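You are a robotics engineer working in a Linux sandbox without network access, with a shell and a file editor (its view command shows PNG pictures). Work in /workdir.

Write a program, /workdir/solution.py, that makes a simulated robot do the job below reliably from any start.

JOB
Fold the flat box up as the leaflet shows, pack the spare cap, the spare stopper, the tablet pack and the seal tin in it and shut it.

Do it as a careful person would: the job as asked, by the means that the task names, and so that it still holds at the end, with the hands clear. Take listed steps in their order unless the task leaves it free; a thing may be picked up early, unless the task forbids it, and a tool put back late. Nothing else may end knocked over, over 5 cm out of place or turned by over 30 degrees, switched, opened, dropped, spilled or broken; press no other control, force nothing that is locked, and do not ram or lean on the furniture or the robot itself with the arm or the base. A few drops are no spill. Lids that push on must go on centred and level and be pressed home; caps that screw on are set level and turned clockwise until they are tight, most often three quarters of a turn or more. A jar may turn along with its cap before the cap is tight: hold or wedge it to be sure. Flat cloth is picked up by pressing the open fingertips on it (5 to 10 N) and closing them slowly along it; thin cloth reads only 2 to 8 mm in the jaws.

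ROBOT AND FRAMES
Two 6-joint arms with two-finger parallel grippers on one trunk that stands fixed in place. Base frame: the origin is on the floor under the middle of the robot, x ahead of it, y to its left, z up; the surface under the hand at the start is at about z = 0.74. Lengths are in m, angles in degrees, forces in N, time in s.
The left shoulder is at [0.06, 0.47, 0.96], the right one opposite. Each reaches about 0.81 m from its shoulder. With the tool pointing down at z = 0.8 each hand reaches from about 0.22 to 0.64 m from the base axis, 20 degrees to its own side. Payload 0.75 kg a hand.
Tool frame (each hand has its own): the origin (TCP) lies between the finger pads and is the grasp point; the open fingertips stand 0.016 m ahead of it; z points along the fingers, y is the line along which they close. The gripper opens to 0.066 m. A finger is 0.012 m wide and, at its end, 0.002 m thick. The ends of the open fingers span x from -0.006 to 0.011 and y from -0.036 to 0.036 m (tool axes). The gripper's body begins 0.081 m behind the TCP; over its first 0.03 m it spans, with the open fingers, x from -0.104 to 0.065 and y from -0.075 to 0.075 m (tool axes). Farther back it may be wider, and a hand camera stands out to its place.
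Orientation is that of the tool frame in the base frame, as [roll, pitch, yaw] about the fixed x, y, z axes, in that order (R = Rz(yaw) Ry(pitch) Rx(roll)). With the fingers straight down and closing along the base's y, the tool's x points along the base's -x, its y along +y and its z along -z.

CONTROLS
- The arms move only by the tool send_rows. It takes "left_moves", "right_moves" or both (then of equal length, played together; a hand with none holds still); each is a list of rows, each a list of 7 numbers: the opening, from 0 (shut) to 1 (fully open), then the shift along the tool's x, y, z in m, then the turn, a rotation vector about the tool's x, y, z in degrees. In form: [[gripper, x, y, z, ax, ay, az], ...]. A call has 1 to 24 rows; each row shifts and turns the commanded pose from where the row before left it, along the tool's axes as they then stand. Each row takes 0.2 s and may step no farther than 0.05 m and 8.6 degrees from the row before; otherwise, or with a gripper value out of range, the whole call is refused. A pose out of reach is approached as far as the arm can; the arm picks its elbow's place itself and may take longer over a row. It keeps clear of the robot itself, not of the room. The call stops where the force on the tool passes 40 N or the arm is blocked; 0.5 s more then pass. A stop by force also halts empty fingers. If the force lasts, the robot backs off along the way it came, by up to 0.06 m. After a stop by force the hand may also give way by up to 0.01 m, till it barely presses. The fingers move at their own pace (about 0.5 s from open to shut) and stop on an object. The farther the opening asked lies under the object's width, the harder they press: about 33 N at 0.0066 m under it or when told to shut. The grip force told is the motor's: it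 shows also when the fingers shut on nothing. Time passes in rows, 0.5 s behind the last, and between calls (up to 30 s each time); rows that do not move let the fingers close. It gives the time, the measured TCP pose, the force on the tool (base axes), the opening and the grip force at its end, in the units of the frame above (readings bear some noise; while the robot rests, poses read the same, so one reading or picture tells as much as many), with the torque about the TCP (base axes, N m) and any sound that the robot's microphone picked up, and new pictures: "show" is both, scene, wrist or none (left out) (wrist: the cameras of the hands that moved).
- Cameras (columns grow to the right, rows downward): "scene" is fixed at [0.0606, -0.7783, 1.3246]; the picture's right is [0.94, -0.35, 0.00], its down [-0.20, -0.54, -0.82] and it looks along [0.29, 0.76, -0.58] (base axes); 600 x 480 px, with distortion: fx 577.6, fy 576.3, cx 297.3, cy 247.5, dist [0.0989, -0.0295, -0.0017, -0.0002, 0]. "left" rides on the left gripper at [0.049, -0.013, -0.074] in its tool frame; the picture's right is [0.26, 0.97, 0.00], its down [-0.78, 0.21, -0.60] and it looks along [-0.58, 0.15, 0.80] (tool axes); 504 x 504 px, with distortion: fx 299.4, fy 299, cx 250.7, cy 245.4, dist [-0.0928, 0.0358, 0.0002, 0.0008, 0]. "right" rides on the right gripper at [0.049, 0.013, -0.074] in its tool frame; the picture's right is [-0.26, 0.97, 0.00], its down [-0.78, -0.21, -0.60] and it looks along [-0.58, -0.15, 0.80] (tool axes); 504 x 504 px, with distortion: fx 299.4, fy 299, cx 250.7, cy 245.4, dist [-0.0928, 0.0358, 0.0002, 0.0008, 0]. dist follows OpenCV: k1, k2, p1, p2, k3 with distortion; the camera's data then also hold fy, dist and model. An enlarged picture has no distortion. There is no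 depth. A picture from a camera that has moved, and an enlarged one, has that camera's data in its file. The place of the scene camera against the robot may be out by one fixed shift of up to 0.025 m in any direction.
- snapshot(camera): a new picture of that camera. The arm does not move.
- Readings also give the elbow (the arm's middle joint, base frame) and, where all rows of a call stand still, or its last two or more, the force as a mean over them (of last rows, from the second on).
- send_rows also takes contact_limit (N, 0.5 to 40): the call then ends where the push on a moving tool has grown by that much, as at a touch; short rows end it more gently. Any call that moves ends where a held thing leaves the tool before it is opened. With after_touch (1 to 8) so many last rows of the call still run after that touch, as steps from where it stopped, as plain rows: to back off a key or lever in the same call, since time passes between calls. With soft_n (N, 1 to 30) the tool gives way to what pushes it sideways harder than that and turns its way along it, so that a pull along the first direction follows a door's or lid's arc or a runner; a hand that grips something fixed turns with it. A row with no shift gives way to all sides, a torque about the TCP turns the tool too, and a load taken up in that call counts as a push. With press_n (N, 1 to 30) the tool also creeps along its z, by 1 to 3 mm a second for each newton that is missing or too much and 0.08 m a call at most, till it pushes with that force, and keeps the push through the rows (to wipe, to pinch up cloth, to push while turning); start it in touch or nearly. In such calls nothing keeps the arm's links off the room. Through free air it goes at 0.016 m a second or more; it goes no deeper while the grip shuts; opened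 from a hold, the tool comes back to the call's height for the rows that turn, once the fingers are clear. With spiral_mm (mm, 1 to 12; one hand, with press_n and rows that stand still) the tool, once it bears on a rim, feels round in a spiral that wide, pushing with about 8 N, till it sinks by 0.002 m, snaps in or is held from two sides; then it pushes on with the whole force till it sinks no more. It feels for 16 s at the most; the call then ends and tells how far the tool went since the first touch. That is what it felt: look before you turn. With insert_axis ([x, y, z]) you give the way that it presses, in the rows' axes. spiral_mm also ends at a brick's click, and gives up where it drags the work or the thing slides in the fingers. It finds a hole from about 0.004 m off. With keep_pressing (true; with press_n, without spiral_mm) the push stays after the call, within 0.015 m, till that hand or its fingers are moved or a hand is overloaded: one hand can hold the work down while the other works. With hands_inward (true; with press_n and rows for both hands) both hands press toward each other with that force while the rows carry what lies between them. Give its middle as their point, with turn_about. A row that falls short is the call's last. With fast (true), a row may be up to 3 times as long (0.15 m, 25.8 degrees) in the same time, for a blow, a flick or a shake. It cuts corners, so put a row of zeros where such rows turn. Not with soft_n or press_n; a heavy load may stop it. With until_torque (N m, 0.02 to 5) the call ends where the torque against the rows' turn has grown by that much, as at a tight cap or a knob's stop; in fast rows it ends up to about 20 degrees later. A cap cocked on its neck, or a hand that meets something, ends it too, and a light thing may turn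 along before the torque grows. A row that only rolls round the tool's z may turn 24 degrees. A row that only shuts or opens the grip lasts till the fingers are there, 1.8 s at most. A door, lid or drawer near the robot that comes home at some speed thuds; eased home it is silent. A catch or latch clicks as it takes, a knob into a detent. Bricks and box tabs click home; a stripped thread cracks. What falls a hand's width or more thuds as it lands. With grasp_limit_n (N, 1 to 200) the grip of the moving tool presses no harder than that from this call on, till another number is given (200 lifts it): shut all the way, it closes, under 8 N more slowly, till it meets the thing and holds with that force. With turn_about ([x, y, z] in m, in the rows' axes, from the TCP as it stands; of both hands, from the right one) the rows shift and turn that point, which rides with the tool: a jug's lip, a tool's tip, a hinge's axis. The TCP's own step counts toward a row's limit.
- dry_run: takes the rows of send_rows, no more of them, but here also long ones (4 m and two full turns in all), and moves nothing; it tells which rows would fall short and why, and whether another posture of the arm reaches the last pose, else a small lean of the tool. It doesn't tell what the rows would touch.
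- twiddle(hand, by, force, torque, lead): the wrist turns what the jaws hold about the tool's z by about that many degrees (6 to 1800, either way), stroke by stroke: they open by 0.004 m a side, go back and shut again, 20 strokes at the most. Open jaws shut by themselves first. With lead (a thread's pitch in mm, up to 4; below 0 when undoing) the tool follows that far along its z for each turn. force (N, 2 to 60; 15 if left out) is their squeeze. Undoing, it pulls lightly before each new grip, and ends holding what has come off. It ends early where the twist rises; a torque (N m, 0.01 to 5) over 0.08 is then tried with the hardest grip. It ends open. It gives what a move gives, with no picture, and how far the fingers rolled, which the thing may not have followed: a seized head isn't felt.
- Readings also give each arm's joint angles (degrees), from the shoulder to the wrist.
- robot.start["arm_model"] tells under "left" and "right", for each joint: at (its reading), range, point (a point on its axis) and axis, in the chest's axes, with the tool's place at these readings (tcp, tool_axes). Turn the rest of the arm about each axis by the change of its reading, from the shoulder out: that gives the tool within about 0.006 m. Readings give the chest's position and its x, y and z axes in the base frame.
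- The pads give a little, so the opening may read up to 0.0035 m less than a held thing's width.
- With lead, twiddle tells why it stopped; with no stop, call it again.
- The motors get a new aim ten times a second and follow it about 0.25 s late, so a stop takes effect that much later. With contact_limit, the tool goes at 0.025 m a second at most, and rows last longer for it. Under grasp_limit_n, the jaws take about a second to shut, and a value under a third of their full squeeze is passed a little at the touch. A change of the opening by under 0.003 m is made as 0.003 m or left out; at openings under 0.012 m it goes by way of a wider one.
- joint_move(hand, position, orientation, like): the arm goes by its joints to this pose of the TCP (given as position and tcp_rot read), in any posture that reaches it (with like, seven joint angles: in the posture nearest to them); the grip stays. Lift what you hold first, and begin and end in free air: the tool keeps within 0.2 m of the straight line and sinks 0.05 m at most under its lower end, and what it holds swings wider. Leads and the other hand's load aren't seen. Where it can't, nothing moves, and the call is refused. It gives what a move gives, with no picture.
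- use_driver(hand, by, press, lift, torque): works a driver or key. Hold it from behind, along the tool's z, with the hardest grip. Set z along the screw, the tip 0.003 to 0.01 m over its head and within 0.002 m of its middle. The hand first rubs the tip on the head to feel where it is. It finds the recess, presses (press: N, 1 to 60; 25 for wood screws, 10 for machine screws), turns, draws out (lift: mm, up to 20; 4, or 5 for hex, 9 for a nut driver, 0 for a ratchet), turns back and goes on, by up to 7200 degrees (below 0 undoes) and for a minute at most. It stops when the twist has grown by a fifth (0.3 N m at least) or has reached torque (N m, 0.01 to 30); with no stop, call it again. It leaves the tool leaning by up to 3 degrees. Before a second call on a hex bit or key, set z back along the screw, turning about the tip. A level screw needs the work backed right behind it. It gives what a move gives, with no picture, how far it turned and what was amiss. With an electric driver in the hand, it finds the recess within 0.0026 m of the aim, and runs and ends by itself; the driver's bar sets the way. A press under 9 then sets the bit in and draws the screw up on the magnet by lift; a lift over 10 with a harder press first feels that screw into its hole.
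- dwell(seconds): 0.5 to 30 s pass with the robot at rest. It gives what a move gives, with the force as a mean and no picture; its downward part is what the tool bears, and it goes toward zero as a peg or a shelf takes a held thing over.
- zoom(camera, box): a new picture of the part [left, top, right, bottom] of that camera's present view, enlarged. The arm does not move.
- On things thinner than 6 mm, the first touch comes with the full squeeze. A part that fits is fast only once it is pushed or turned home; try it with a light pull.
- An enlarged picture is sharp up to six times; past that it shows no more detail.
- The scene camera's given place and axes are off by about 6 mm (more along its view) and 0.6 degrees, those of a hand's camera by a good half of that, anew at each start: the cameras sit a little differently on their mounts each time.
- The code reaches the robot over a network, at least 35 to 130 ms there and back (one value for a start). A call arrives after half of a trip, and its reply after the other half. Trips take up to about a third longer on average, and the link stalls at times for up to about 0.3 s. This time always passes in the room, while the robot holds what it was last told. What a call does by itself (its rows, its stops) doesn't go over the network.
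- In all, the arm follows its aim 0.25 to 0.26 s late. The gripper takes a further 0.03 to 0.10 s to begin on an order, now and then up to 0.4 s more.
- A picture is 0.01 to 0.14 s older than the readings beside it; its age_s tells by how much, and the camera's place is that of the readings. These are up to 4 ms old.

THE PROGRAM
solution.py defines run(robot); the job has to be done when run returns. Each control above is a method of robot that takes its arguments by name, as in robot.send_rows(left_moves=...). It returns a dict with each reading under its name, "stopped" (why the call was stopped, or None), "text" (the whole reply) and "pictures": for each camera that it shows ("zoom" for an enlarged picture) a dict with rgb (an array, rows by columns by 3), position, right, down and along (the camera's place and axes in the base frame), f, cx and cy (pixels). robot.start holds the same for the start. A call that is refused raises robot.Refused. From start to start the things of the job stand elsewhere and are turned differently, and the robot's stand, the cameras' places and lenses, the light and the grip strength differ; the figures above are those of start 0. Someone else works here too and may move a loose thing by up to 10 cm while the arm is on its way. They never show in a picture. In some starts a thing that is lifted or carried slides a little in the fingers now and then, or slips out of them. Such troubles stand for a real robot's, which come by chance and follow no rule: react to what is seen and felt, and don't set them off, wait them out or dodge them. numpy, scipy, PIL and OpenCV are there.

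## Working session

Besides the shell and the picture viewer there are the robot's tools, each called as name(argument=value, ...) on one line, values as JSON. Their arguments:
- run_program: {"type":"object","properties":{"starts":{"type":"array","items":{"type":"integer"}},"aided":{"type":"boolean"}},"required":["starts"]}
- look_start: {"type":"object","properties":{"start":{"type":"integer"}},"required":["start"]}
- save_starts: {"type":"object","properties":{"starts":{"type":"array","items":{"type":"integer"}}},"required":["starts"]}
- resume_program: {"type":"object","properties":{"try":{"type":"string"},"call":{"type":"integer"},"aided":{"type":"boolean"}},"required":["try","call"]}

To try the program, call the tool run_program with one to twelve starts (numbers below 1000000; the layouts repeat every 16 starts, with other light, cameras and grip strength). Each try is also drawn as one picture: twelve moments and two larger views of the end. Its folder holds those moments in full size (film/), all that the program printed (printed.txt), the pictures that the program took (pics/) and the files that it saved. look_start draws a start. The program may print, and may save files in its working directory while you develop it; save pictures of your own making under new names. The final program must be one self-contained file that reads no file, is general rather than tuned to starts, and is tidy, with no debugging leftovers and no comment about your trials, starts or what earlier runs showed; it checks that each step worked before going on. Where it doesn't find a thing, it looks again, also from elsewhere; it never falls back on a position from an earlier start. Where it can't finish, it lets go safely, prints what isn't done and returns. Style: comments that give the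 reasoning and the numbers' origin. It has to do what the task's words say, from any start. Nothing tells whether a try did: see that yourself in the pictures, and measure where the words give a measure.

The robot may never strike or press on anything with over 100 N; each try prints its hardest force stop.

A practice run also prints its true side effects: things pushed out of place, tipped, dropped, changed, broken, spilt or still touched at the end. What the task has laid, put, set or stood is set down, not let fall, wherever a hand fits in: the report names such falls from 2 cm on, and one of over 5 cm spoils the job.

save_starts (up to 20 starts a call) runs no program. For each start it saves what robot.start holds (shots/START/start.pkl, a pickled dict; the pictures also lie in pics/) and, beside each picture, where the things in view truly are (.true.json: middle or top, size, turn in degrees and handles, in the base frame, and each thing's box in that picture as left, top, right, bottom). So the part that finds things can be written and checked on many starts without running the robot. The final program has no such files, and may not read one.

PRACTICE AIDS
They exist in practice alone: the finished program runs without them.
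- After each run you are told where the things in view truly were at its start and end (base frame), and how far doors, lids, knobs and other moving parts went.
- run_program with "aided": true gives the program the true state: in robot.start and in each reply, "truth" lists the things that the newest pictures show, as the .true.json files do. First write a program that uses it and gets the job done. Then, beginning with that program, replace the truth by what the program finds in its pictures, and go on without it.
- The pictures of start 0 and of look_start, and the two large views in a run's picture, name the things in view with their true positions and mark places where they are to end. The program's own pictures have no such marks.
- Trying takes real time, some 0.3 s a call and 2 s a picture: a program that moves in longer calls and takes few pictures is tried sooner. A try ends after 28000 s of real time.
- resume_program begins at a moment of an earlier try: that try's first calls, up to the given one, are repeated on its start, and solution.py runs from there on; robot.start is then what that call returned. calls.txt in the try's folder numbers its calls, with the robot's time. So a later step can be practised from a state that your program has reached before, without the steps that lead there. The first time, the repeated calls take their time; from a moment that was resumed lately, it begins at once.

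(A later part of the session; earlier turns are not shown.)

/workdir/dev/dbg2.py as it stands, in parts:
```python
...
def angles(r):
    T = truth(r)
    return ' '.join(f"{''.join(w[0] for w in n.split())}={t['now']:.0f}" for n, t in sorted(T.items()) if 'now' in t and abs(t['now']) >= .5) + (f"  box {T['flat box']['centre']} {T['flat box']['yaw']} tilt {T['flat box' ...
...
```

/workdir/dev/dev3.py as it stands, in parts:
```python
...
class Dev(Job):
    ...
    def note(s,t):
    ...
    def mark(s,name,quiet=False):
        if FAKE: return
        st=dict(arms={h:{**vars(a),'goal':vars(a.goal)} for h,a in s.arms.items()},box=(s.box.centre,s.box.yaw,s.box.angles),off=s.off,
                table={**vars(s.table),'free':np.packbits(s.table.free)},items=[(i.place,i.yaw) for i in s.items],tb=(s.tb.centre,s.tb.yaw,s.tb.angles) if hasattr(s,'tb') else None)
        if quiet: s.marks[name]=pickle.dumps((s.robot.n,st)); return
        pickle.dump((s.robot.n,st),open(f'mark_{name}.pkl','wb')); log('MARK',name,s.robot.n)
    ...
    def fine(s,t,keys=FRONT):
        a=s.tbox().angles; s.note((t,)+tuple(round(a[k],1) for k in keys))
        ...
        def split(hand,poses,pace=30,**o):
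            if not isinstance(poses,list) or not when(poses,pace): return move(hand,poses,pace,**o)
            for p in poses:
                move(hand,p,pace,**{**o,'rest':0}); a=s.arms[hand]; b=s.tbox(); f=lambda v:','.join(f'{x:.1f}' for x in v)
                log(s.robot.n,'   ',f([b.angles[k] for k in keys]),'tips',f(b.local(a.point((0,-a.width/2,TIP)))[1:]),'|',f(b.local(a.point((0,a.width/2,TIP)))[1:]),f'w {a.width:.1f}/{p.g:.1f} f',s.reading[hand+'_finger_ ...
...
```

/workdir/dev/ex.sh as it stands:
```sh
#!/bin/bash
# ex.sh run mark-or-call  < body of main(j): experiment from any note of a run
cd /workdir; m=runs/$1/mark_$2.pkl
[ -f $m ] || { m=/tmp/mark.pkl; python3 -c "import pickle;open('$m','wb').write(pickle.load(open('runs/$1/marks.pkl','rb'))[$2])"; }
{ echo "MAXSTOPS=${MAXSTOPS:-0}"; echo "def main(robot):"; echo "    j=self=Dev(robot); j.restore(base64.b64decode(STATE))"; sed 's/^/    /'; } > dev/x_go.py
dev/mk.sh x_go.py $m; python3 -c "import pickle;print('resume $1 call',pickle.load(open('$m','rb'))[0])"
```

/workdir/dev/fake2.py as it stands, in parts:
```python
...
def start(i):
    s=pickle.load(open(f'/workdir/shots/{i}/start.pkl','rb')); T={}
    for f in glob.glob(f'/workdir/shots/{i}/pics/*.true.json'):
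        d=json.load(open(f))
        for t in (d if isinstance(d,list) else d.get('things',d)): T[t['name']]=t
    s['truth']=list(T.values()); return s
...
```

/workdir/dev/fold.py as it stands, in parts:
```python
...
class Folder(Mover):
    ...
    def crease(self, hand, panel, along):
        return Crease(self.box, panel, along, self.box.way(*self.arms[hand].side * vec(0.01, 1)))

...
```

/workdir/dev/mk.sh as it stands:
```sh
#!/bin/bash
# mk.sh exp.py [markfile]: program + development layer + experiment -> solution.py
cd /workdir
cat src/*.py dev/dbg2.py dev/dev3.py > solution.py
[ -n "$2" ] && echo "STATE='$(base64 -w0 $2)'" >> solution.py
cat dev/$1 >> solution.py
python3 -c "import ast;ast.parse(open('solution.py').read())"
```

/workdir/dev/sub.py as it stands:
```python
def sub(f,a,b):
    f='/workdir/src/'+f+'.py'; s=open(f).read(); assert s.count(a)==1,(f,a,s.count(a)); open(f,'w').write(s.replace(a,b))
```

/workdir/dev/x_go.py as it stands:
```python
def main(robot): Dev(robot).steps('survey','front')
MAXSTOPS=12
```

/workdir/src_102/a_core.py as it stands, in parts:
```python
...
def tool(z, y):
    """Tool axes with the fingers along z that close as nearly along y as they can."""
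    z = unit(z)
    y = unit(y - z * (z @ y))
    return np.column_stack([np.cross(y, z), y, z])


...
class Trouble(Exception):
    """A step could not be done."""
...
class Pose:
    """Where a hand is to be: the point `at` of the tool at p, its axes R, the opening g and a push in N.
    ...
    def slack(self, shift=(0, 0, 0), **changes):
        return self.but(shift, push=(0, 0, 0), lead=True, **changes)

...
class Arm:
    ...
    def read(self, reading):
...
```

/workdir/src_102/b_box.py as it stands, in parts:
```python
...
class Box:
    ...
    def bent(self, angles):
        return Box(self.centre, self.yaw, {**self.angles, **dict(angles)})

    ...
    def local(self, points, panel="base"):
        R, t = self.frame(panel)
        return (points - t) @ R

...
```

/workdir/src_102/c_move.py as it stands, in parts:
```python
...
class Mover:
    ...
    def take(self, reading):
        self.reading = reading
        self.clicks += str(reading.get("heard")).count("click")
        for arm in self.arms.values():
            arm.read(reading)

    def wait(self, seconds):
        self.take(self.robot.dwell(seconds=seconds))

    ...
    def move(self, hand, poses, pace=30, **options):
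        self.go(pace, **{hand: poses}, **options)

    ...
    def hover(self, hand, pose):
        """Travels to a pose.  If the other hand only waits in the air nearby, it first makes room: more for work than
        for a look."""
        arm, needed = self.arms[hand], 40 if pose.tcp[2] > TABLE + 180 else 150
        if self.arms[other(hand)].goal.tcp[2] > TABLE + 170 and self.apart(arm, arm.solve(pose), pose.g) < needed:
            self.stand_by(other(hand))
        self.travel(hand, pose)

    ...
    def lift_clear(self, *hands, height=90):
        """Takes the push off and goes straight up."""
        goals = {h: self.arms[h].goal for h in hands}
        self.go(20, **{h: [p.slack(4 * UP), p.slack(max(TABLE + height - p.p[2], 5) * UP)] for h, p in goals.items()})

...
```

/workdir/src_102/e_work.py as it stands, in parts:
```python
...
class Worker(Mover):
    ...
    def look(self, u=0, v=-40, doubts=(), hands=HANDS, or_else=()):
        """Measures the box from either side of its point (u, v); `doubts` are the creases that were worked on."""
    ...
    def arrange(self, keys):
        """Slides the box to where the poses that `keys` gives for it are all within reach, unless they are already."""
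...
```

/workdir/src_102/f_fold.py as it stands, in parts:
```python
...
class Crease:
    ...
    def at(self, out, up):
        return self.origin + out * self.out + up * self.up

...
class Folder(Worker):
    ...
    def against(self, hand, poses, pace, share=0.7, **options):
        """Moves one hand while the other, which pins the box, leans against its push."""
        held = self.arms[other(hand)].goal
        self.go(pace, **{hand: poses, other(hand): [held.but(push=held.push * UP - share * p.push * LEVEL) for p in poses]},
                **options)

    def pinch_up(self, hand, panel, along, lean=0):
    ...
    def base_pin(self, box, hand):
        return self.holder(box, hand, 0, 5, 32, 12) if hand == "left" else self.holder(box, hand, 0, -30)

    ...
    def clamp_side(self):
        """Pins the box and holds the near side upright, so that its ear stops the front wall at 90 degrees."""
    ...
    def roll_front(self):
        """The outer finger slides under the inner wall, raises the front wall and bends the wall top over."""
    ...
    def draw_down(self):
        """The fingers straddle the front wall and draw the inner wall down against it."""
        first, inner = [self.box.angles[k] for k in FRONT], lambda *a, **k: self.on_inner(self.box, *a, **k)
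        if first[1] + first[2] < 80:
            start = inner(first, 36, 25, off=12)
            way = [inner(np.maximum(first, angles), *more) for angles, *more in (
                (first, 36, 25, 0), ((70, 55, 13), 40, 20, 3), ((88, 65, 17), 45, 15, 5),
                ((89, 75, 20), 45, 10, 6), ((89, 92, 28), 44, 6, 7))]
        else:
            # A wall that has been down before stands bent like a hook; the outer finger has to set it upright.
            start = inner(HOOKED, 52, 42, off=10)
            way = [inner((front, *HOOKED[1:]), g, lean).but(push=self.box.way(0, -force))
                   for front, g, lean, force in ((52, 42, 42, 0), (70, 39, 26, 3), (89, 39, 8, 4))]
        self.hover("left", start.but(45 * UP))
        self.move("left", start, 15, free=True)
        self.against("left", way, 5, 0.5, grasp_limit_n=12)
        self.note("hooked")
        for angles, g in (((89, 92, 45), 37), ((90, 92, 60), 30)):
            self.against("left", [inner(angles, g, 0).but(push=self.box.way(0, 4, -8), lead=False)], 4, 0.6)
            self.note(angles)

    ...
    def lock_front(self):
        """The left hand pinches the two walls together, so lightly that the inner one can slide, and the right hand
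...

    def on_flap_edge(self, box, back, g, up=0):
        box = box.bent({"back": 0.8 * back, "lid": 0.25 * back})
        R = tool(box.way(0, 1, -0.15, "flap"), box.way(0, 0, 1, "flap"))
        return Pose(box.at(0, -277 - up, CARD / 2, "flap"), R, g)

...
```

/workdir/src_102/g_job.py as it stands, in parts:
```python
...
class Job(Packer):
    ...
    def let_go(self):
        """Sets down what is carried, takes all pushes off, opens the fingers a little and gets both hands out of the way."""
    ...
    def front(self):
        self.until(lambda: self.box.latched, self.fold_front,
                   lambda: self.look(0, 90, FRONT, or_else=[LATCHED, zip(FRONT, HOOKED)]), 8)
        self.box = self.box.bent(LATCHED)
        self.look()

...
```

```bash
cd /workdir; cat > dev/dur.py <<'E'
"""dur.py run first last: durations of calls (P = a picture was taken, D = dwell)"""
import sys,glob,os,json
d=glob.glob(f'/workdir/runs/{sys.argv[1]}')[0]
calls=[l.split() for l in open(d+'/calls.txt') if l[0].isdigit()]
t=[0]+[float(c[1]) for c in calls]
print(sys.argv[1],' '.join((f'[{i}]' if i%10==0 else '')+f"{t[i]-t[i-1]:.1f}{'D' if calls[i-1][3]=='dwell' else ''}" for i in range(int(sys.argv[2]),int(sys.argv[3])+1)))
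E
python3 dev/dur.py 103_start143 318 400; python3 dev/dur.py 103_start141 308 340; echo; python3 dev/dur.py 103_start145 482 605;  python3 dev/dur.py 103_start141 492 598; python3 dev/dur.py 080_start101 515 628; cat runs/103_start145/pics/010_left.json | head -c 600
```

```text
103_start143 3.1 1.1 [320]7.7 0.7 1.8 1.9 1.8 3.9 1.2 1.7 5.4 3.0 [330]2.5D 2.7 0.9 3.0 1.1 2.2 1.0 1.9 2.0 1.9 [340]4.8 2.0 1.2 2.9 1.2 7.7 0.8 1.7 2.0 1.7 [350]3.8 1.1 1.8 5.4 3.1 2.6D 2.5 1.0 2.9 1.1 [360]2.2 1.0 1.9 2.0 2.1 4.9 2.0 1.1 3.2 1.2 [370]8.2 0.8 1.7 2.0 1.8 3.8 1.2 1.7 5.4 2.9 [380]2.6D 2.6 0.9 2.8 1.1 3.8 1.1 5.3 0.9 1.0 [390]2.2 1.7 1.5 5.4 4.2 1.6 1.4 2.6 1.1 1.6D [400]1.1
103_start141 3.8 1.2 [310]7.7 0.8 1.8 2.0 1.8 4.3 1.3 1.8 5.4 3.0 [320]2.6D 2.7 1.0 4.2 1.2 3.6 1.2 5.2 1.0 1.0 [330]1.9 1.6 1.6 5.4 4.2 1.6 1.4 2.6 1.2 1.6D [340]1.2

103_start145 4.6D 3.4 1.0 2.4 3.4 1.2 5.2 1.2 [490]3.8 3.0 1.2 2.0 1.2 1.8 2.2 1.4 3.8 1.4 [500]1.2 1.0 1.2 1.8 1.8 1.1 3.5 1.2 3.3 1.2 [510]2.0 2.8 1.4 4.7 1.4 1.2 1.0 1.2 1.7 2.4 [520]1.2 3.7 1.8 1.2 1.8 1.2 1.9 2.6 1.3 5.5 [530]0.7 1.4 1.2 1.0 1.6 1.8 4.1 3.6 1.2 3.7 [540]1.8 1.1 2.9 1.2 1.8 2.2 1.4 5.4 2.8 1.4 [550]1.2 0.9 1.6 1.8 4.1 2.8 1.2 1.3 1.2 1.1 [560]1.2 2.2 1.2 1.8 2.2 1.4 1.3 1.4 1.2 1.0 [570]1.2 1.8 1.8 1.2 1.1 1.2 2.1 1.2 2.2 1.2 [580]6.8 2.0 1.6 1.0 4.2 1.6 3.6 2.6 3.3 1.0 [590]1.2 3.0 2.6 5.9 1.7 1.2 4.8 1.4 1.2 1.4 [600]1.9 1.6 2.0 1.0 1.3 4.6D
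103_start141 4.6D 3.4 1.0 2.4 3.4 1.2 5.3 1.2 [500]3.5 2.9 1.2 2.0 1.2 1.8 2.2 1.4 3.8 1.4 [510]1.3 1.0 1.2 1.8 1.8 1.2 2.8 1.2 2.5 1.2 [520]1.8 3.0 1.4 4.6 1.4 1.2 1.0 1.0 1.9 2.4 [530]1.2 3.5 1.8 1.2 1.9 1.2 1.8 3.0 1.4 5.4 [540]0.8 1.4 1.2 1.0 1.2 1.8 4.1 3.4 1.2 3.5 [550]1.7 1.2 2.8 1.2 1.8 2.2 1.5 5.5 2.8 1.4 [560]1.2 1.0 1.2 1.8 4.0 2.9 1.2 1.2 1.3 2.0 [570]1.2 2.1 1.2 6.8 2.0 1.6 1.0 4.2 1.6 3.6 [580]2.6 4.0 1.0 1.2 3.0 2.6 5.4 1.2 1.2 4.8 [590]1.4 1.2 2.2 1.4 2.1 2.0 1.0 1.4 4.6D
080_start101 4.5D 3.6 1.0 2.3 3.4 [520]1.2 5.2 1.1 3.9 3.8 1.1 1.9 1.2 1.8 2.9 [530]1.4 5.6 0.8 1.3 1.3 0.9 1.6 1.8 4.0 3.4 [540]1.2 3.4 2.0 1.1 2.9 1.2 1.8 2.0 1.3 5.4 [550]1.9 1.4 1.2 0.9 2.0 1.8 4.0 2.8 1.1 3.1 [560]1.2 2.0 1.1 2.0 2.1 1.4 3.8 1.3 1.2 1.0 [570]2.0 1.8 1.8 1.2 3.2 1.1 3.1 1.1 1.8 4.8 [580]1.6 1.5 2.6 1.2 2.4 1.1 1.8 3.0 1.4 4.5 [590]1.4 1.2 0.9 1.6 1.8 2.4 1.2 0.8 1.2 2.2 [600]1.1 2.0 1.2 6.8 2.0 1.7 1.0 4.2 1.6 3.5 [610]2.8 4.0 0.9 1.2 3.1 3.2 5.9 1.7 1.2 4.2 [620]1.3 1.2 2.0 1.3 2.1 2.0 1.0 1.4 4.5Dcat: runs/103_start145/pics/010_left.json: No such file or directory
```

```bash
cd /workdir
cd dev; python3 - <<'E'
from sub import sub
sub('f_fold','''        held = right.goal.slack(g=44)
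        self.move("right", held, 10)
''','''        # Opened under the press, the fingers would drag on the base with nearly the force that stops the arm.
        held = right.goal.slack(g=44)
        self.move("right", [held.but(g=0), held], 10)
''')
sub('g_job','''                self.move(hand, arm.goal.slack(g=min(arm.width + 12, SPAN)), 50, rest=2)
''','''                self.move(hand, [arm.goal.slack(), arm.goal.slack(g=min(arm.width + 12, SPAN))], 50, rest=2)
''')
E
cd ..; ls runs/103_start139/pics | grep png | tr '\n' ' ' | cut -c1-1500; python3 dev/dur.py 103_start139 300 420; ls runs/103_start139/film
```

```text
000_left.png 000_right.png 000_scene.png 003_left.png 006_left.png 010_right.png 012_right.png 017_left.png 019_left.png 022_left.png 025_left.png 027_left.png 030_left.png 032_left.png 035_left.png 037_left.png 042_left.png 044_left.png 049_right.png 051_right.png 054_right.png 057_right.png 059_right.png 062_right.png 064_right.png 067_right.png 070_right.png 072_right.png 075_right.png 079_left.png 081_left.png 094_left.png 096_left.png 099_left.png 112_left.png 116_right.png 118_right.png 130_right.png 133_right.png 135_right.png 148_right.png 150_right.png 152_left.png 165_left.png 168_right.png 180_left.png 183_right.png 197_right.png 199_left.png 215_left.png 219_right.png 234_right.png 237_left.png 251_right.png 253_left.png 271_left.png 274_right.png 288_left.png 291_right.png 305_left.png 309_right.png 323_right.png 325_left.png 338_right.png 341_left.png 357_right.png 359_left.png 374_left.png 390_left.png 392_right.png 462_left.png 464_right.png 561_left.png 563_right.png 640_left.png 642_right.png 738_left.png 740_right.png 837_left.png 839_right.png 852_right.png 855_left.png 927_left.png 929_right.png 
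103_start139 [300]0.8 0.8 1.1 1.0 5.3 2.9 2.0 2.0 1.2 3.2 [310]1.2 7.7 1.8 2.0 1.7 4.3 1.1 2.0 5.4 3.0 [320]2.6D 2.6 1.0 3.4 1.2 3.8 1.2 5.2 1.0 1.0 [330]2.0 1.0 1.9 2.3 1.4 1.8 3.0 4.8 2.0 1.2 [340]3.0 1.2 7.7 0.9 1.8 2.0 1.8 3.4 1.2 2.7 [350]1.8 1.1 6.0 1.6 1.5 5.5 4.4 1.6 1.5 2.6 [360]6.7 1.6D 2.5 1.2 2.8 1.7 1.5 1.5D 2.2 1.2 [370]1.0 2.4 2.0 1.6D 2.3 1.2 1.4 1.7 1.7 1.5D [380]2.2 1.2 1.2 1.8 1.6 1.6D 2.2 1.2 1.2 1.8 [390]1.1 1.6D 2.2 1.2 1.6 1.8 1.6 1.6D 2.2 1.2 [400]1.6 1.7 1.2 1.6D 1.2 2.3 1.6 3.4 1.2 1.8 [410]1.2 7.7 0.7 1.8 2.0 1.8 3.4 1.2 2.6 1.8 [420]1.2
00_0s.png
01_52s.png
02_100s.png
03_167s.png
04_265s.png
05_427s.png
06_662s.png
07_816s.png
08_1007s.png
09_1239s.png
10_1525s.png
11_1843s.png
```

```bash
cd /workdir; python3 - <<'E'
import cv2,numpy as np
d='runs/103_start139/pics/'
ims=[cv2.resize(cv2.imread(d+n+'.png')[60:400,60:440],None,fx=1.3,fy=1.3) for n in ('390_left','392_right','462_left','464_right','561_left','563_right')]
cv2.imwrite('/tmp/m.png',np.vstack([np.hstack(ims[0::2]),np.hstack(ims[1::2])]))
E
```

```text
(no output)
```

View /tmp/m.png

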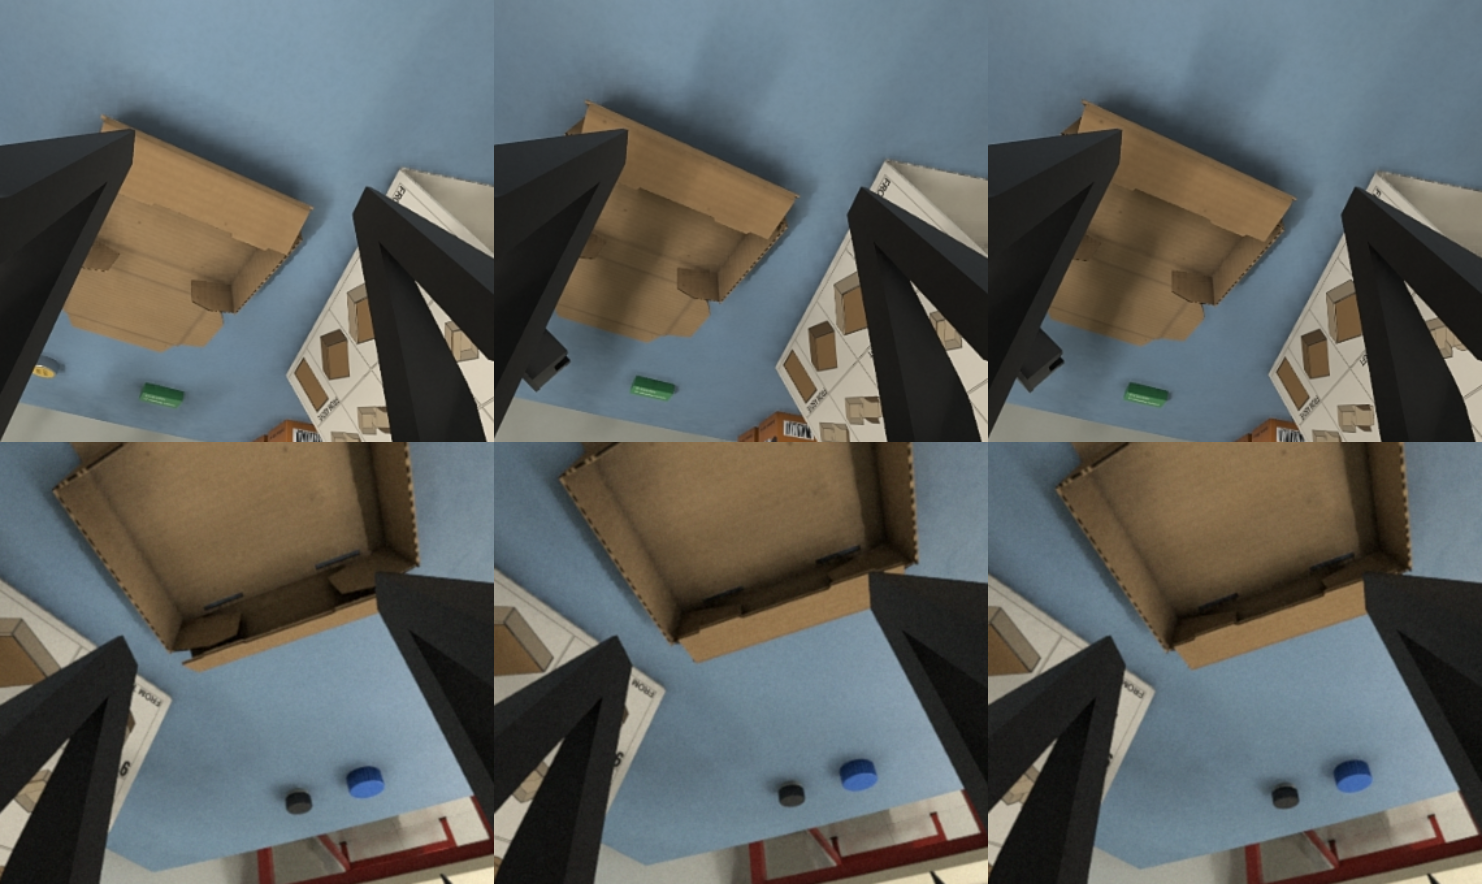

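```bash
cd /workdir; sed -n 1,110p src/b_box.py; grep -n "def locate" -A62 src/d_see.py
```

```text
# --------------------------------------------------------------------------------------------------
# The box.  Its frame: origin on the table under the middle of the base, u along the front wall
# (away from the robot), v toward the front wall, z up.  Points of a panel are named by their
# place in the flat blank.  All sizes are measured in enlarged pictures of the blank.
# --------------------------------------------------------------------------------------------------
CARD = 3.0
NEAR, FAR = -1, 1


def mirrored(*half):
    return list(half) + [(-u, v) for u, v in half[::-1]]


# Each panel: its parent, the direction that leads away from its crease, the crease's distance from the middle.
CREASES = {"front": ("base", (0, 1), 74.2), "top": ("front", (0, 1), 117.2), "inner": ("top", (0, 1), 124.0),
           "back": ("base", (0, -1), 74.1), "lid": ("back", (0, -1), 117.0), "flap": ("lid", (0, -1), 254.9)}
# Outlines, clockwise from above.
OUTLINES = {"base": mirrored((91.5, 74.2), (91.5, -74.1)),
            "front": mirrored((92.5, 117.2), (92.5, 79), (91, 74.2)),
            "top": mirrored((88.6, 124), (88.6, 117.2)),
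            "inner": mirrored((33, 165.4), (34, 168.5), (65.5, 168.5), (66.5, 165.4), (86.3, 165.4), (88.7, 124)),
            "back": mirrored((91.5, -74.1), (91.5, -117)),
            "lid": mirrored((88, -117), (88, -255.5)),
            "flap": mirrored((82.8, -255.5), (70.6, -290.2))}
for _s in (NEAR, FAR):
    for _name, _crease, _outline in (
            ("side", ("base", (_s, 0), 91.5), [(91.5, 71), (134.6, 71), (134.6, -71), (91.5, -71)]),
            ("front ear", (("side", _s), (0, 1), 70.8), [(94, 127.1), (122.6, 127.1), (132.8, 107), (132.8, 70.8), (94, 70.8)]),
            ("back ear", (("side", _s), (0, -1), 70.8),
             [(94, -70.8), (132.8, -70.8), (132.8, -101.3), (122.5, -121.3), (94, -121.3)]),
            ("wing", ("lid", (_s, 0), 86.9), [(86.9, -123), (92.2, -124), (99.5, -127.9), (106.8, -135.4), (113.4, -145.5),
                                              (122.2, -161.2), (122.2, -235.2), (86.9, -249.2)])):
        CREASES[_name, _s] = _crease
        OUTLINES[_name, _s] = [(_s * u, v) for u, v in _outline[::_s]]
OUTLINES = {panel: np.array(outline, float) for panel, outline in OUTLINES.items()}
PANELS = list(OUTLINES)
HINGES = list(CREASES)
FRONT = ("front", "top", "inner")
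TRAY = list(product(("side", "front ear", "back ear"), (NEAR, FAR)))
# With the tabs in their slots the front wall stands so, and holds the sides upright by their ears.
LATCHED = {"front": 89.3, "top": 86, "inner": 93, **dict.fromkeys(TRAY[:4], 89)}


def hangs_on(panel, crease):
    return panel == crease or panel != "base" and hangs_on(CREASES[panel][0], crease)


def faces(outline):
    """The half spaces (normals, distances) whose common part is a panel's convex hull."""
    hull = cv2.convexHull(outline.astype(np.float32), clockwise=True)[:, 0].astype(float)
    sides = unit(np.cross(UP, np.c_[np.roll(hull, -1, 0) - hull, 0 * hull[:, 0]]))
    return np.vstack([sides, UP, -UP]), np.r_[(sides[:, :2] * hull).sum(1), CARD, 0]


def rim(outline, step=4.0):
    """Points along a panel's outline and their outward normals; corners are left out, as pictures round them."""
    points, normals = [], []
    for a, b in zip(outline, np.roll(outline, -1, 0)):
        length = norm(b - a)
        for t in np.linspace(3, length - 3, int((length - 3) / step)):
            points.append([*(a + (b - a) * t / length), 0])
            normals.append(unit(np.cross(UP, [*(b - a), 0])))
    return np.array(points), np.array(normals)


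FACES = {panel: faces(outline) for panel, outline in OUTLINES.items()}
RIMS = {panel: rim(outline) for panel, outline in OUTLINES.items()}
MOVES_WITH = np.array([[hangs_on(panel, crease) for crease in HINGES] for panel in PANELS])


class Box:
    """Where the box lies and how far each crease is bent (degrees)."""

    def __init__(self, centre, yaw, angles=()):
        self.centre, self.yaw = vec(centre[0], centre[1], TABLE), float(yaw)
        self.angles = {**dict.fromkeys(CREASES, 0.0), **dict(angles)}
        self.frames = {"base": (rot_z(rad(self.yaw)), self.centre)}

    @property
    def latched(self):
        """A front wall that is not locked springs back to about 52, 42 and 65 degrees."""
        return self.angles["front"] > 70 and self.angles["top"] + self.angles["inner"] > 150

    def bent(self, angles):
        return Box(self.centre, self.yaw, {**self.angles, **dict(angles)})

    def changed(self, d):
        """The box after a change of x, y, yaw and the creases' angles."""
        return Box(self.centre[:2] + d[:2], self.yaw + d[2],
                   {**self.angles, **{k: self.angles[k] + a for k, a in zip(HINGES, d[3:])}})

    def frame(self, panel="base"):
        """(R, t) that takes the flat blank's points of this panel to the robot's base frame."""
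        if panel not in self.frames:
            parent, out, distance = CREASES[panel]
            R, t = self.frame(parent)
            hinge = vec(out[0] * distance, out[1] * distance, CARD / 2)
            turn = expm(rad(self.angles[panel]) * vec(out[1], -out[0], 0))
            self.frames[panel] = R @ turn, t + R @ (hinge - turn @ hinge)
        return self.frames[panel]

    def at(self, u, v, z=0.0, panel="base"):
        R, t = self.frame(panel)
        return t + R @ vec(u, v, z)

    def way(self, u, v, z=0.0, panel="base"):
        return self.frame(panel)[0] @ vec(u, v, z)

220:def locate(pictures, guesses, doubts, reach):
221-    """The box as the pictures show it, or None.
222-
223-    It is expected within about `reach` of one of the guesses, but the creases in `doubts` may be bent anyhow.
224-    """
225-    evidence = [picture.evidence() for picture in pictures]
226-
227-    def covered(box):
228-        parts = solids(box)
229-        return sum((cells * picture.shadow(parts)).sum() for picture, cells in zip(pictures, evidence))
230-
231-    def matched(box):
232-        """Panels that stand before other card do not change the silhouette, so their edges count too."""
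233-        total = covered(box)
234-        for picture in pictures:
235-            _, _, panels, offset, sigma = picture.edges(box, 3)
236-            total += 3 * (MOVES_WITH[panels][:, [HINGES.index(k) for k in doubts]].any(1) / (1 + (offset / sigma / 2) ** 2)).sum()
237-        return total
238-
239-    def slid(box, spread):
240-        return box.changed(search(lambda d: covered(box.changed(d)),
241-                                  np.diag([spread, spread, spread / 3]) ** 2, 5, 60 + 2 * spread))
242-
243-    box = expected = max((slid(guess, reach) for guess in guesses), key=covered)
244-    # Sides and ears sag a little while others are worked on, till the front wall locks them.
245-    loose = np.r_[6, 6, 2, [4 if k in doubts else 2 * (k in TRAY and box.angles[k] > 2 and not box.latched) for k in HINGES]]
246-    for first in (True, False):
247-        box = box if first else slid(box, 4)
248-        if len(doubts) > 1:
249-            bent = lambda d: box.bent({k: np.clip(expected.angles[k] + a, 0, 110) for k, a in zip(doubts, d)})
250-            box = bent(search(lambda d: covered(bent(d)) - 0.3 * np.abs(d).sum(), 900 * np.eye(len(doubts)), 6, 80))
251-        for k in doubts if len(doubts) == 1 else ():
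252-            box = max((box.bent({k: a}) for a in range(0, 130, 3)),
253-                      key=lambda b: (covered if first else matched)(b) - 0.2 * abs(b.angles[k] - expected.angles[k]))
254-        box, _, _, fits = refine(pictures, box, loose, WOBBLE, (8, 5, 3))
255-    # Stray edges may fit a wrong box too, but then bare table shows where it should stand.
256-    within = np.concatenate([cells[cv2.erode(picture.shadow(solids(box)), disc(5)) > 0]
257-                             for picture, cells in zip(pictures, evidence)])
258-    return box if fits.sum() > 60 and fits.mean() > 0.75 and (within < -0.5).sum() < 0.08 * (within > 0.5).sum() else None
259-
260-
261-def disc(radius):
262-    return cv2.getStructuringElement(cv2.MORPH_ELLIPSE, (2 * int(radius / CELL) + 1,) * 2)
263-
264-
265-class Table:
266-    """Which part of the table is free: whatever stands on it hides its blue from every side."""
267-
268-    def __init__(self, pictures, blank):
269-        free = sum(cv2.erode(np.uint8(picture.evidence() < -0.5), disc(4)) for picture in pictures) > 0
270-        free |= (blank.distance(GRID.reshape(-1, 3)) < 1).reshape(free.shape)
271-        # Holes up to the size of the loose things are closed: those will be moved.
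272-        self.free = cv2.morphologyEx(np.uint8(free), cv2.MORPH_CLOSE, disc(42))
273-        x, self.y, start = GRID[:, 0, 0], GRID[0, :, 1], int((400 - CORNER[0]) / CELL)
274-        edge = x[start - np.cumprod(self.free[start::-1], 0).sum(0).astype(int) + 1]
275-        self.front = np.percentile(edge[np.abs(self.y) < 330], 60)
276-        self.back = minimum_filter1d(400 + CELL * np.cumprod(self.free[start:], 0).sum(0), 15)
277-        self.back[self.back < 440] = 700
278-
279-    def far_limit(self, y):
280-        return np.interp(y, self.y, self.back)
281-
282-
```

```bash
cd /workdir; cd dev; python3 - <<'E'
from sub import sub
sub('f_fold','''    def fold_front(self):
''','''    def unroll(self):
        """A wall that has been down and sprung back stands bent like a hook, which would catch the ears if it were
        raised again.  The shut left hand sweeps it flat, between the ears: pushed open, the creases yield at once."""
        R = tool(-self.box.way(0, np.tan(rad(10)), 1), self.box.way(0, 1))
        tip = lambda v, z, push=0, press=0: Pose(self.box.at(10, v, z), R, 0, push=self.box.way(0, push, -press))
        edge = self.box.local(self.box.at(0, 165, CARD / 2, "inner"))
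        self.hover("left", tip(edge[1] - 22, 100))
        self.move("left", tip(edge[1] - 22, 38), 15, free=True)
        self.note("behind")
        for way in ([tip(84, 38, 3), tip(106, 31, 4)], [tip(120, 31, 5)], [tip(140, 25, 5, 2)], [tip(152, 13, 3, 4), tip(155, CARD, 0, 6)]):
            self.against("left", way, 5, 0.5)
            self.fine("sweep")
        self.wait(HOLD)
        self.fine("flat")
        self.lift_clear(*HANDS)
        self.fine("off")
        self.box = self.box.bent(zip(FRONT, (5, 10, 8)))

    def fold_front(self):
''')
E
cd ..; MAXSTOPS=5 dev/ex.sh 104_start139 335 <<'E'
j.take(robot.start)
held = j.arms["right"].goal.slack(g=44)
j.move("right", [held.but(g=0), held], 10)
j.note("released")
j.let_go()
j.box=j.box.bent(zip(FRONT,HOOKED))
j.look(0, 90, FRONT, or_else=[LATCHED, zip(FRONT, HOOKED)])
j.mark("hook")
j.pin("right", j.base_pin(j.box,"right"), 18)
j.unroll()
j.look(0, 90, FRONT, or_else=[LATCHED, zip(FRONT, HOOKED)])
j.mark("unrolled")
j.front()
E
```

```text
resume 104_start139 call 335
```

resume_program(try="104_start139", call=335, aided=true)

```text
start 139: the program ran to its end; ended at 1017 s after 96 calls; force stops 0; side effects: none; picture: runs/107_start139/film.png
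truly, at the start (base frame, m): flat box middle [0.335, -0.06, 0.741], turned 144.0 degrees; spare cap middle [0.437, 0.304, 0.752], turned -21.0 degrees; flat box inside top [0.334, -0.061, 0.743], turned 144.0 degrees; spare stopper middle [0.473, 0.177, 0.753], turned 8.0 degrees; tablet pack middle [0.52, -0.399, 0.75], turned 26.0 degrees; seal tin middle [0.303, -0.39, 0.749], turned -85.0 degrees; flat box right front ear middle [0.301, 0.086, 0.741], turned to -0.0 degrees (shut 90.0, open 0.0); flat box wall top middle [0.406, 0.038, 0.741], turned to -0.0 degrees (shut 90.0, open 0.0); flat box inner wall middle [0.42, 0.057, 0.741], turned to 0.0 degrees (shut 90.0, open 0.0); flat box front wall middle [0.391, 0.018, 0.741], turned to -0.0 degrees (shut 90.0, open 0.0); flat box right side middle [0.243, 0.007, 0.741], turned to 0.0 degrees (shut 90.0, open 0.0); flat box left back ear middle [0.37, -0.203, 0.741], turned to 0.0 degrees (shut 90.0, open 0.0); flat box left lid wing middle [0.307, -0.273, 0.741], turned to 0.0 degrees (shut 90.0, open 0.0); flat box back wall middle [0.278, -0.137, 0.741], turned to -0.0 degrees (shut 90.0, open 0.0); flat box left side middle [0.426, -0.127, 0.741], turned to 0.0 degrees (shut 90.0, open 0.0); flat box left front ear middle [0.484, -0.047, 0.741], turned to -0.0 degrees (shut 90.0, open 0.0)
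truly, at the end (base frame, m): flat box middle [0.427, 0.01, 0.742], turned 178.0 degrees; spare cap middle [0.435, 0.431, 0.752], turned 8.0 degrees; flat box inside top [0.427, 0.008, 0.743], turned 178.0 degrees; spare stopper middle [0.536, 0.429, 0.753], turned 37.0 degrees; tablet pack middle [0.52, -0.441, 0.75], turned -3.0 degrees; seal tin middle [0.303, -0.437, 0.749], turned -85.0 degrees; flat box wall top middle [0.43, 0.081, 0.785], turned to 89.8 degrees (shut 90.0, open 0.0); flat box front wall middle [0.43, 0.084, 0.763], turned to 89.3 degrees (shut 90.0, open 0.0); flat box inner wall middle [0.43, 0.077, 0.763], turned to 89.3 degrees (shut 90.0, open 0.0); flat box left front ear middle [0.495, 0.078, 0.763], turned to 89.5 degrees (shut 90.0, open 0.0); flat box lid middle [0.419, -0.176, 0.742], turned to 0.0 degrees (shut 90.0, open 0.0); flat box right back ear middle [0.357, -0.058, 0.763], turned to 90.6 degrees (shut 90.0, open 0.0); flat box back wall middle [0.423, -0.086, 0.742], turned to -0.0 degrees (shut 90.0, open 0.0); flat box left back ear middle [0.491, -0.064, 0.763], turned to 88.0 degrees (shut 90.0, open 0.0); flat box right side middle [0.335, 0.014, 0.763], turned to 89.3 degrees (shut 90.0, open 0.0); flat box right lid wing middle [0.316, -0.174, 0.742], turned to 1.0 degrees (shut 90.0, open 0.0)
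truly, parts that move: flat box right front ear turns from 90 (shut) to 0 (open) degrees: -0 at the start, -0.1 to 152.8 on the way, 89.5 at the end; flat box wall top turns from 90 (shut) to 0 (open) degrees: -0 at the start, -0.1 to 90.5 on the way, 89.8 at the end; flat box inner wall turns from 90 (shut) to 0 (open) degrees: 0 at the start, 0 to 114.5 on the way, 89.3 at the end; flat box front wall turns from 90 (shut) to 0 (open) degrees: -0 at the start, -0.1 to 90.7 on the way, 89.3 at the end; flat box right side turns from 90 (shut) to 0 (open) degrees: 0 at the start, 0 to 133.5 on the way, 89.3 at the end; flat box left back ear turns from 90 (shut) to 0 (open) degrees: 0 at the start, -0.4 to 152.6 on the way, 88 at the end; flat box left lid wing turns from 90 (shut) to 0 (open) degrees: 0 at the start, 0 to 0 on the way, 0 at the end; flat box back wall turns from 90 (shut) to 0 (open) degrees: -0 at the start, -0.1 to 0.1 on the way, -0 at the end
```

```bash
cd /workdir; cat $(ls -d runs/* | tail -1)/log.txt | cut -c1-220
```

```text
336 released | front=89 top=73 inner=99 sideN=88 frontEN=90 backEN=91 sideF=88 frontEF=90 backEF=88 | d 0,1 1 | l 39,71,14 e 1,2,-3 F 5,-3,1 w14 r -84,-10,6 e -1,1,2 F -1,-2,2 w44
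346 LOOK [425.5  20.3] -2.6 front=51 top=43 inner=52
MARK hook 346
352 behind | front=51 top=42 inner=52 sideN=77 frontEN=88 sideF=78 frontEF=84 | d -1,-1 0 | l 10,44,39 e 0,0,1 F 2,-2,2 w0 r -0,-32,6 e -0,-2,0 F -2,-1,18 w29
353 ('sweep', 16.1, 24.6, 30.2) | front=16 top=25 inner=30 | d -1,-1 0 | l 13,113,29 e 3,7,-2 F 11,-9,-5 w0 r -0,-32,6 e -0,-2,0 F 2,3,16 w29
354 ('sweep', 9.7, 21.7, 26.8) | front=10 top=22 inner=27 | d -1,-1 0 | l 14,128,28 e 4,8,-3 F 6,-7,-4 w0 r -0,-32,6 e -0,-2,0 F 2,5,16 w29
355 ('sweep', -0.0, 12.6, 19.4) | front=-0 top=13 inner=19 | d -1,-1 0 | l 13,149,22 e 3,9,-3 F 10,-9,-4 w0 r -0,-32,6 e -0,-2,0 F 3,4,17 w29
356 ('sweep', 0.0, -0.1, 0.1) | top=-0 inner=0 | d -1,-1 0 | l 10,158,2 e 0,3,-1 F 3,-0,16 w0 r -0,-32,6 e -0,-2,0 F -1,1,15 w29
357 ('flat', 0.0, -0.1, 0.1) |  | d -1,-1 0 | l 10,158,2 e 0,3,-1 F -3,1,13 w0 r -0,-32,6 e -0,-2,0 F 3,1,16 w29
358 ('off', 12.8, 12.3, 15.8) | front=13 top=12 inner=16 | d -1,1 0 | l 9,155,88 e -1,-0,-2 F -1,0,-5 w0 r 0,-30,90 e 0,0,0 F 1,-0,-6 w29
363 LOOK [425.5  22.2] -2.6 front=12 top=13 inner=18
MARK unrolled 363
368 clamped | sideN=92 | d -5,-3 -0 | r -96,-14,5 e -9,-2,0 F -9,-14,24 w2
371 under |  | d -5,-2 -0 | l 39,160,4 e 1,2,0 F -6,2,3 w36 r -96,-13,5 e -9,-1,0 F -8,-10,24 w2
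374 rolled | front=24 top=22 inner=28 | d -4,-1 -0 | l 35,38,35 e -3,3,-10 F -8,6,2 w36 r -95,-12,5 e -8,-0,0 F -5,-7,23 w2
378 LOOK [422.7  24.4] -2.0 front=21(24) top=44(22) inner=10(28) sideN=83(92) POSE OFF [0.9 3.2] 0.5
378 ('trouble', 'the finger missed the front wall') |  | d -1,-3 -1 | r -91,-13,5 e -7,0,0 F -6,-7,22 w2
388 LOOK [434.2  22.6] -2.9 front=22 top=40(22) inner=10(28)
393 clamped |  | d -3,-3 0 | r -94,-12,5 e -7,-0,-0 F -9,-13,26 w2
397 hooked | front=86 top=61 inner=79 frontEN=90 sideF=87 frontEF=89 | d -2,-1 0 | l 38,45,23 e 0,6,-7 F -12,8,5 w45 r -94,-11,4 e -7,1,-0 F -3,-3,25 w2
398 (89, 92, 45) | top=64 inner=89 | d -2,-0 0 | l 38,51,18 e 0,7,-4 F -14,8,5 w37 r -94,-11,5 e -7,1,-0 F -2,0,23 w2
399 (90, 92, 60) | front=88 inner=93 | d -2,-0 0 | l 38,53,15 e 0,3,-1 F 1,-5,5 w30 r -93,-11,4 e -6,1,-0 F -2,0,23 w2
400 pinched | front=90 top=66 inner=110 | d -2,1 0 | l 38,71,11 e 0,2,-6 F 8,-5,0 w11 r -93,-11,4 e -6,1,-0 F -2,-2,22 w2
407 ('pressed', 0) | inner=113 | d -4,-4 0 tilt 1 | l 36,68,13 e -2,-1,-4 F -0,2,-0 w8 r -62,67,50 e -2,0,1 F -1,-3,27 w0
409 ('opened', 0) | top=69 inner=108 sideN=88 | d -4,-4 0 | l 36,67,12 e -2,-2,-5 F 5,-5,-1 w18 r -62,66,49 e -2,-1,0 F -1,-0,28 w0
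413 standing | top=71 inner=100 frontEF=91 | d -4,-3 1 | l 36,67,12 e -2,-2,-5 F 11,-10,3 w14 r -62,66,49 e -2,-1,-0 F 4,8,31 w0
416 eased | top=69 inner=111 | d -4,-5 0 | l 37,67,13 e -1,-2,-4 F 9,-6,-0 w9 r -62,66,50 e -2,-0,1 F -2,-5,0 w0
417 ('pressed', 0) | top=74 inner=106 sideF=88 | d -4,-5 0 | l 37,67,12 e -1,-2,-5 F 8,-5,-0 w9 r -61,66,49 e -1,-1,-0 F 1,-2,30 w0
   SOUND 418 heard click, click
419 ('opened', 2) | top=90 inner=90 | d -4,-5 0 | l 36,68,12 e -2,-1,-5 F -3,3,0 w19 r -61,65,47 e -1,-2,-2 F 1,-0,28 w0
426 LOOK [428.4  16. ] -1.9 front=90 top=86(90) inner=94(89)
431 LOOK [427.7  14.1] -2.0 
```

```bash
cd /workdir
cd dev; python3 - <<'E'
from sub import sub
import re
s=open('../src/f_fold.py').read()
a=s.index('    def unroll(self):'); b=s.index('    def on_flap_edge(')
s=s[:a]+'''    def unroll(self):
        """A wall that has been down and has sprung back stands bent like a hook, which would drag the ears inward.
        The shut left hand sweeps it outward from between the ears, till it is nearly flat."""
        R = tool(-self.box.way(0, np.tan(rad(10)), 1), self.box.way(0, 1))
        tip = lambda v, z, push=0: Pose(self.box.at(10, v, z), R, 0, push=self.box.way(0, push))
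        behind = self.box.local(self.box.at(0, 165, CARD / 2, "inner"))[1] - 22
        self.pin("right", self.base_pin(self.box, "right"), 18)
        self.hover("left", tip(behind, 100))
        self.move("left", tip(behind, 38), 15, free=True)
        self.note("behind")
        # The fingertip keeps about 10 mm under the inner wall's edge.
        self.against("left", [tip(*step) for step in ((84, 38, 2), (106, 32, 2), (122, 31, 3), (140, 25, 3), (147, 17, 2))], 5, 0.5)
        self.note("swept")
        self.lift_clear(*HANDS)
        self.box = self.box.bent(zip(FRONT, (13, 20, 26)))

    def fold_front(self):
        self.arrange(self.front_keys)
        edge = self.box.at(0, 165, 0, "inner")[2] - TABLE
        # A fingertip gets under an edge that stands 3 mm high.  Each further pinch would weaken the inner wall's crease.
        if edge < 3.3 and self.box.angles["front"] < 25:
            self.pinch_up("left", "inner", 0)
            self.box = self.box.bent({"top": 10, "inner": 6})
        elif self.box.angles["top"] + self.box.angles["inner"] > 80:
            self.unroll()
        else:
            self.clamp_side()
            # Both fingers get under the wall only when its edge stands 35 mm high.
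            if edge < 35:
                self.roll_front()
                self.look(0, 100, FRONT, ["left"])
                if self.box.angles["front"] < 30:
                    raise Trouble("the finger missed the front wall")
            self.draw_down()
            self.lock_front()

'''+s[b:]
a=s.index('        if first[1] + first[2] < 80:'); b=s.index('        self.note("hooked")')
s=s[:a]+'''        start = inner(first, 36, 25, off=12)
        self.hover("left", start.but(45 * UP + self.box.way(0, 45 / np.tan(rad(np.clip(sum(first), 40, 90))))))
        self.move("left", start, 15, free=True)
        self.against("left", [inner(np.maximum(first, angles), *more) for angles, *more in (
            (first, 36, 25, 0), ((70, 55, 13), 40, 20, 3), ((88, 65, 17), 45, 15, 5),
            ((89, 75, 20), 45, 10, 6), ((89, 92, 28), 44, 6, 7))], 5, 0.5, grasp_limit_n=12)
'''+s[b:]
open('../src/f_fold.py','w').write(s)
E
cd ..; MAXSTOPS=5 dev/ex.sh 107_start139 hook <<'E'
j.take(robot.start)
j.front()
E
```

```text
resume 107_start139 call 346
```

resume_program(try="107_start139", call=346, aided=true)

```text
start 139: the program ran to its end; ended at 1524 s after 313 calls; force stops 0; side effects: none; picture: runs/108_start139/film.png
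truly, at the start (base frame, m): flat box middle [0.335, -0.06, 0.741], turned 144.0 degrees; spare cap middle [0.437, 0.304, 0.752], turned -21.0 degrees; flat box inside top [0.334, -0.061, 0.743], turned 144.0 degrees; spare stopper middle [0.473, 0.177, 0.753], turned 8.0 degrees; tablet pack middle [0.52, -0.399, 0.75], turned 26.0 degrees; seal tin middle [0.303, -0.39, 0.749], turned -85.0 degrees; flat box right front ear middle [0.301, 0.086, 0.741], turned to -0.0 degrees (shut 90.0, open 0.0); flat box wall top middle [0.406, 0.038, 0.741], turned to -0.0 degrees (shut 90.0, open 0.0); flat box inner wall middle [0.42, 0.057, 0.741], turned to 0.0 degrees (shut 90.0, open 0.0); flat box front wall middle [0.391, 0.018, 0.741], turned to -0.0 degrees (shut 90.0, open 0.0); flat box right side middle [0.243, 0.007, 0.741], turned to 0.0 degrees (shut 90.0, open 0.0); flat box left back ear middle [0.37, -0.203, 0.741], turned to 0.0 degrees (shut 90.0, open 0.0); flat box left lid wing middle [0.307, -0.273, 0.741], turned to 0.0 degrees (shut 90.0, open 0.0); flat box back wall middle [0.278, -0.137, 0.741], turned to -0.0 degrees (shut 90.0, open 0.0); flat box left side middle [0.426, -0.127, 0.741], turned to 0.0 degrees (shut 90.0, open 0.0); flat box left front ear middle [0.484, -0.047, 0.741], turned to -0.0 degrees (shut 90.0, open 0.0)
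truly, at the end (base frame, m): flat box middle [0.386, 0.012, 0.742], turned -171.0 degrees; spare cap middle [0.435, 0.431, 0.752], turned 8.0 degrees; flat box inside top [0.386, 0.01, 0.743], turned -171.0 degrees; spare stopper middle [0.536, 0.429, 0.753], turned 37.0 degrees; tablet pack middle [0.52, -0.441, 0.75], turned -3.0 degrees; seal tin middle [0.303, -0.437, 0.749], turned -85.0 degrees; flat box right back ear middle [0.319, -0.07, 0.771], turned to 90.1 degrees (shut 90.0, open 0.0); flat box inner wall middle [0.366, 0.14, 0.771], turned to 48.9 degrees (shut 90.0, open 0.0); flat box right side middle [0.286, -0.004, 0.761], turned to 65.7 degrees (shut 90.0, open 0.0); flat box right front ear middle [0.3, 0.065, 0.772], turned to 100.5 degrees (shut 90.0, open 0.0); flat box left back ear middle [0.469, -0.048, 0.768], turned to 87.5 degrees (shut 90.0, open 0.0); flat box back wall middle [0.4, -0.083, 0.742], turned to -0.0 degrees (shut 90.0, open 0.0); flat box wall top middle [0.367, 0.13, 0.75], turned to 12.3 degrees (shut 90.0, open 0.0); flat box left side middle [0.482, 0.027, 0.762], turned to 75.2 degrees (shut 90.0, open 0.0); flat box left front ear middle [0.444, 0.095, 0.769], turned to 83.9 degrees (shut 90.0, open 0.0); flat box front wall middle [0.371, 0.106, 0.745], turned to 9.9 degrees (shut 90.0, open 0.0)
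truly, parts that move: flat box right front ear turns from 90 (shut) to 0 (open) degrees: -0 at the start, -0 to 172 on the way, 100.5 at the end; flat box wall top turns from 90 (shut) to 0 (open) degrees: -0 at the start, -0.1 to 76.6 on the way, 12.3 at the end; flat box inner wall turns from 90 (shut) to 0 (open) degrees: 0 at the start, 0 to 125.7 on the way, 48.9 at the end; flat box front wall turns from 90 (shut) to 0 (open) degrees: -0 at the start, -4.1 to 89 on the way, 9.9 at the end; flat box right side turns from 90 (shut) to 0 (open) degrees: 0 at the start, 0 to 92.4 on the way, 65.7 at the end; flat box left back ear turns from 90 (shut) to 0 (open) degrees: 0 at the start, 0 to 88.2 on the way, 87.5 at the end; flat box left lid wing turns from 90 (shut) to 0 (open) degrees: 0 at the start, 0 to 0.2 on the way, 0.2 at the end; flat box back wall turns from 90 (shut) to 0 (open) degrees: -0 at the start, -0.9 to 0.9 on the way, -0 at the end
```

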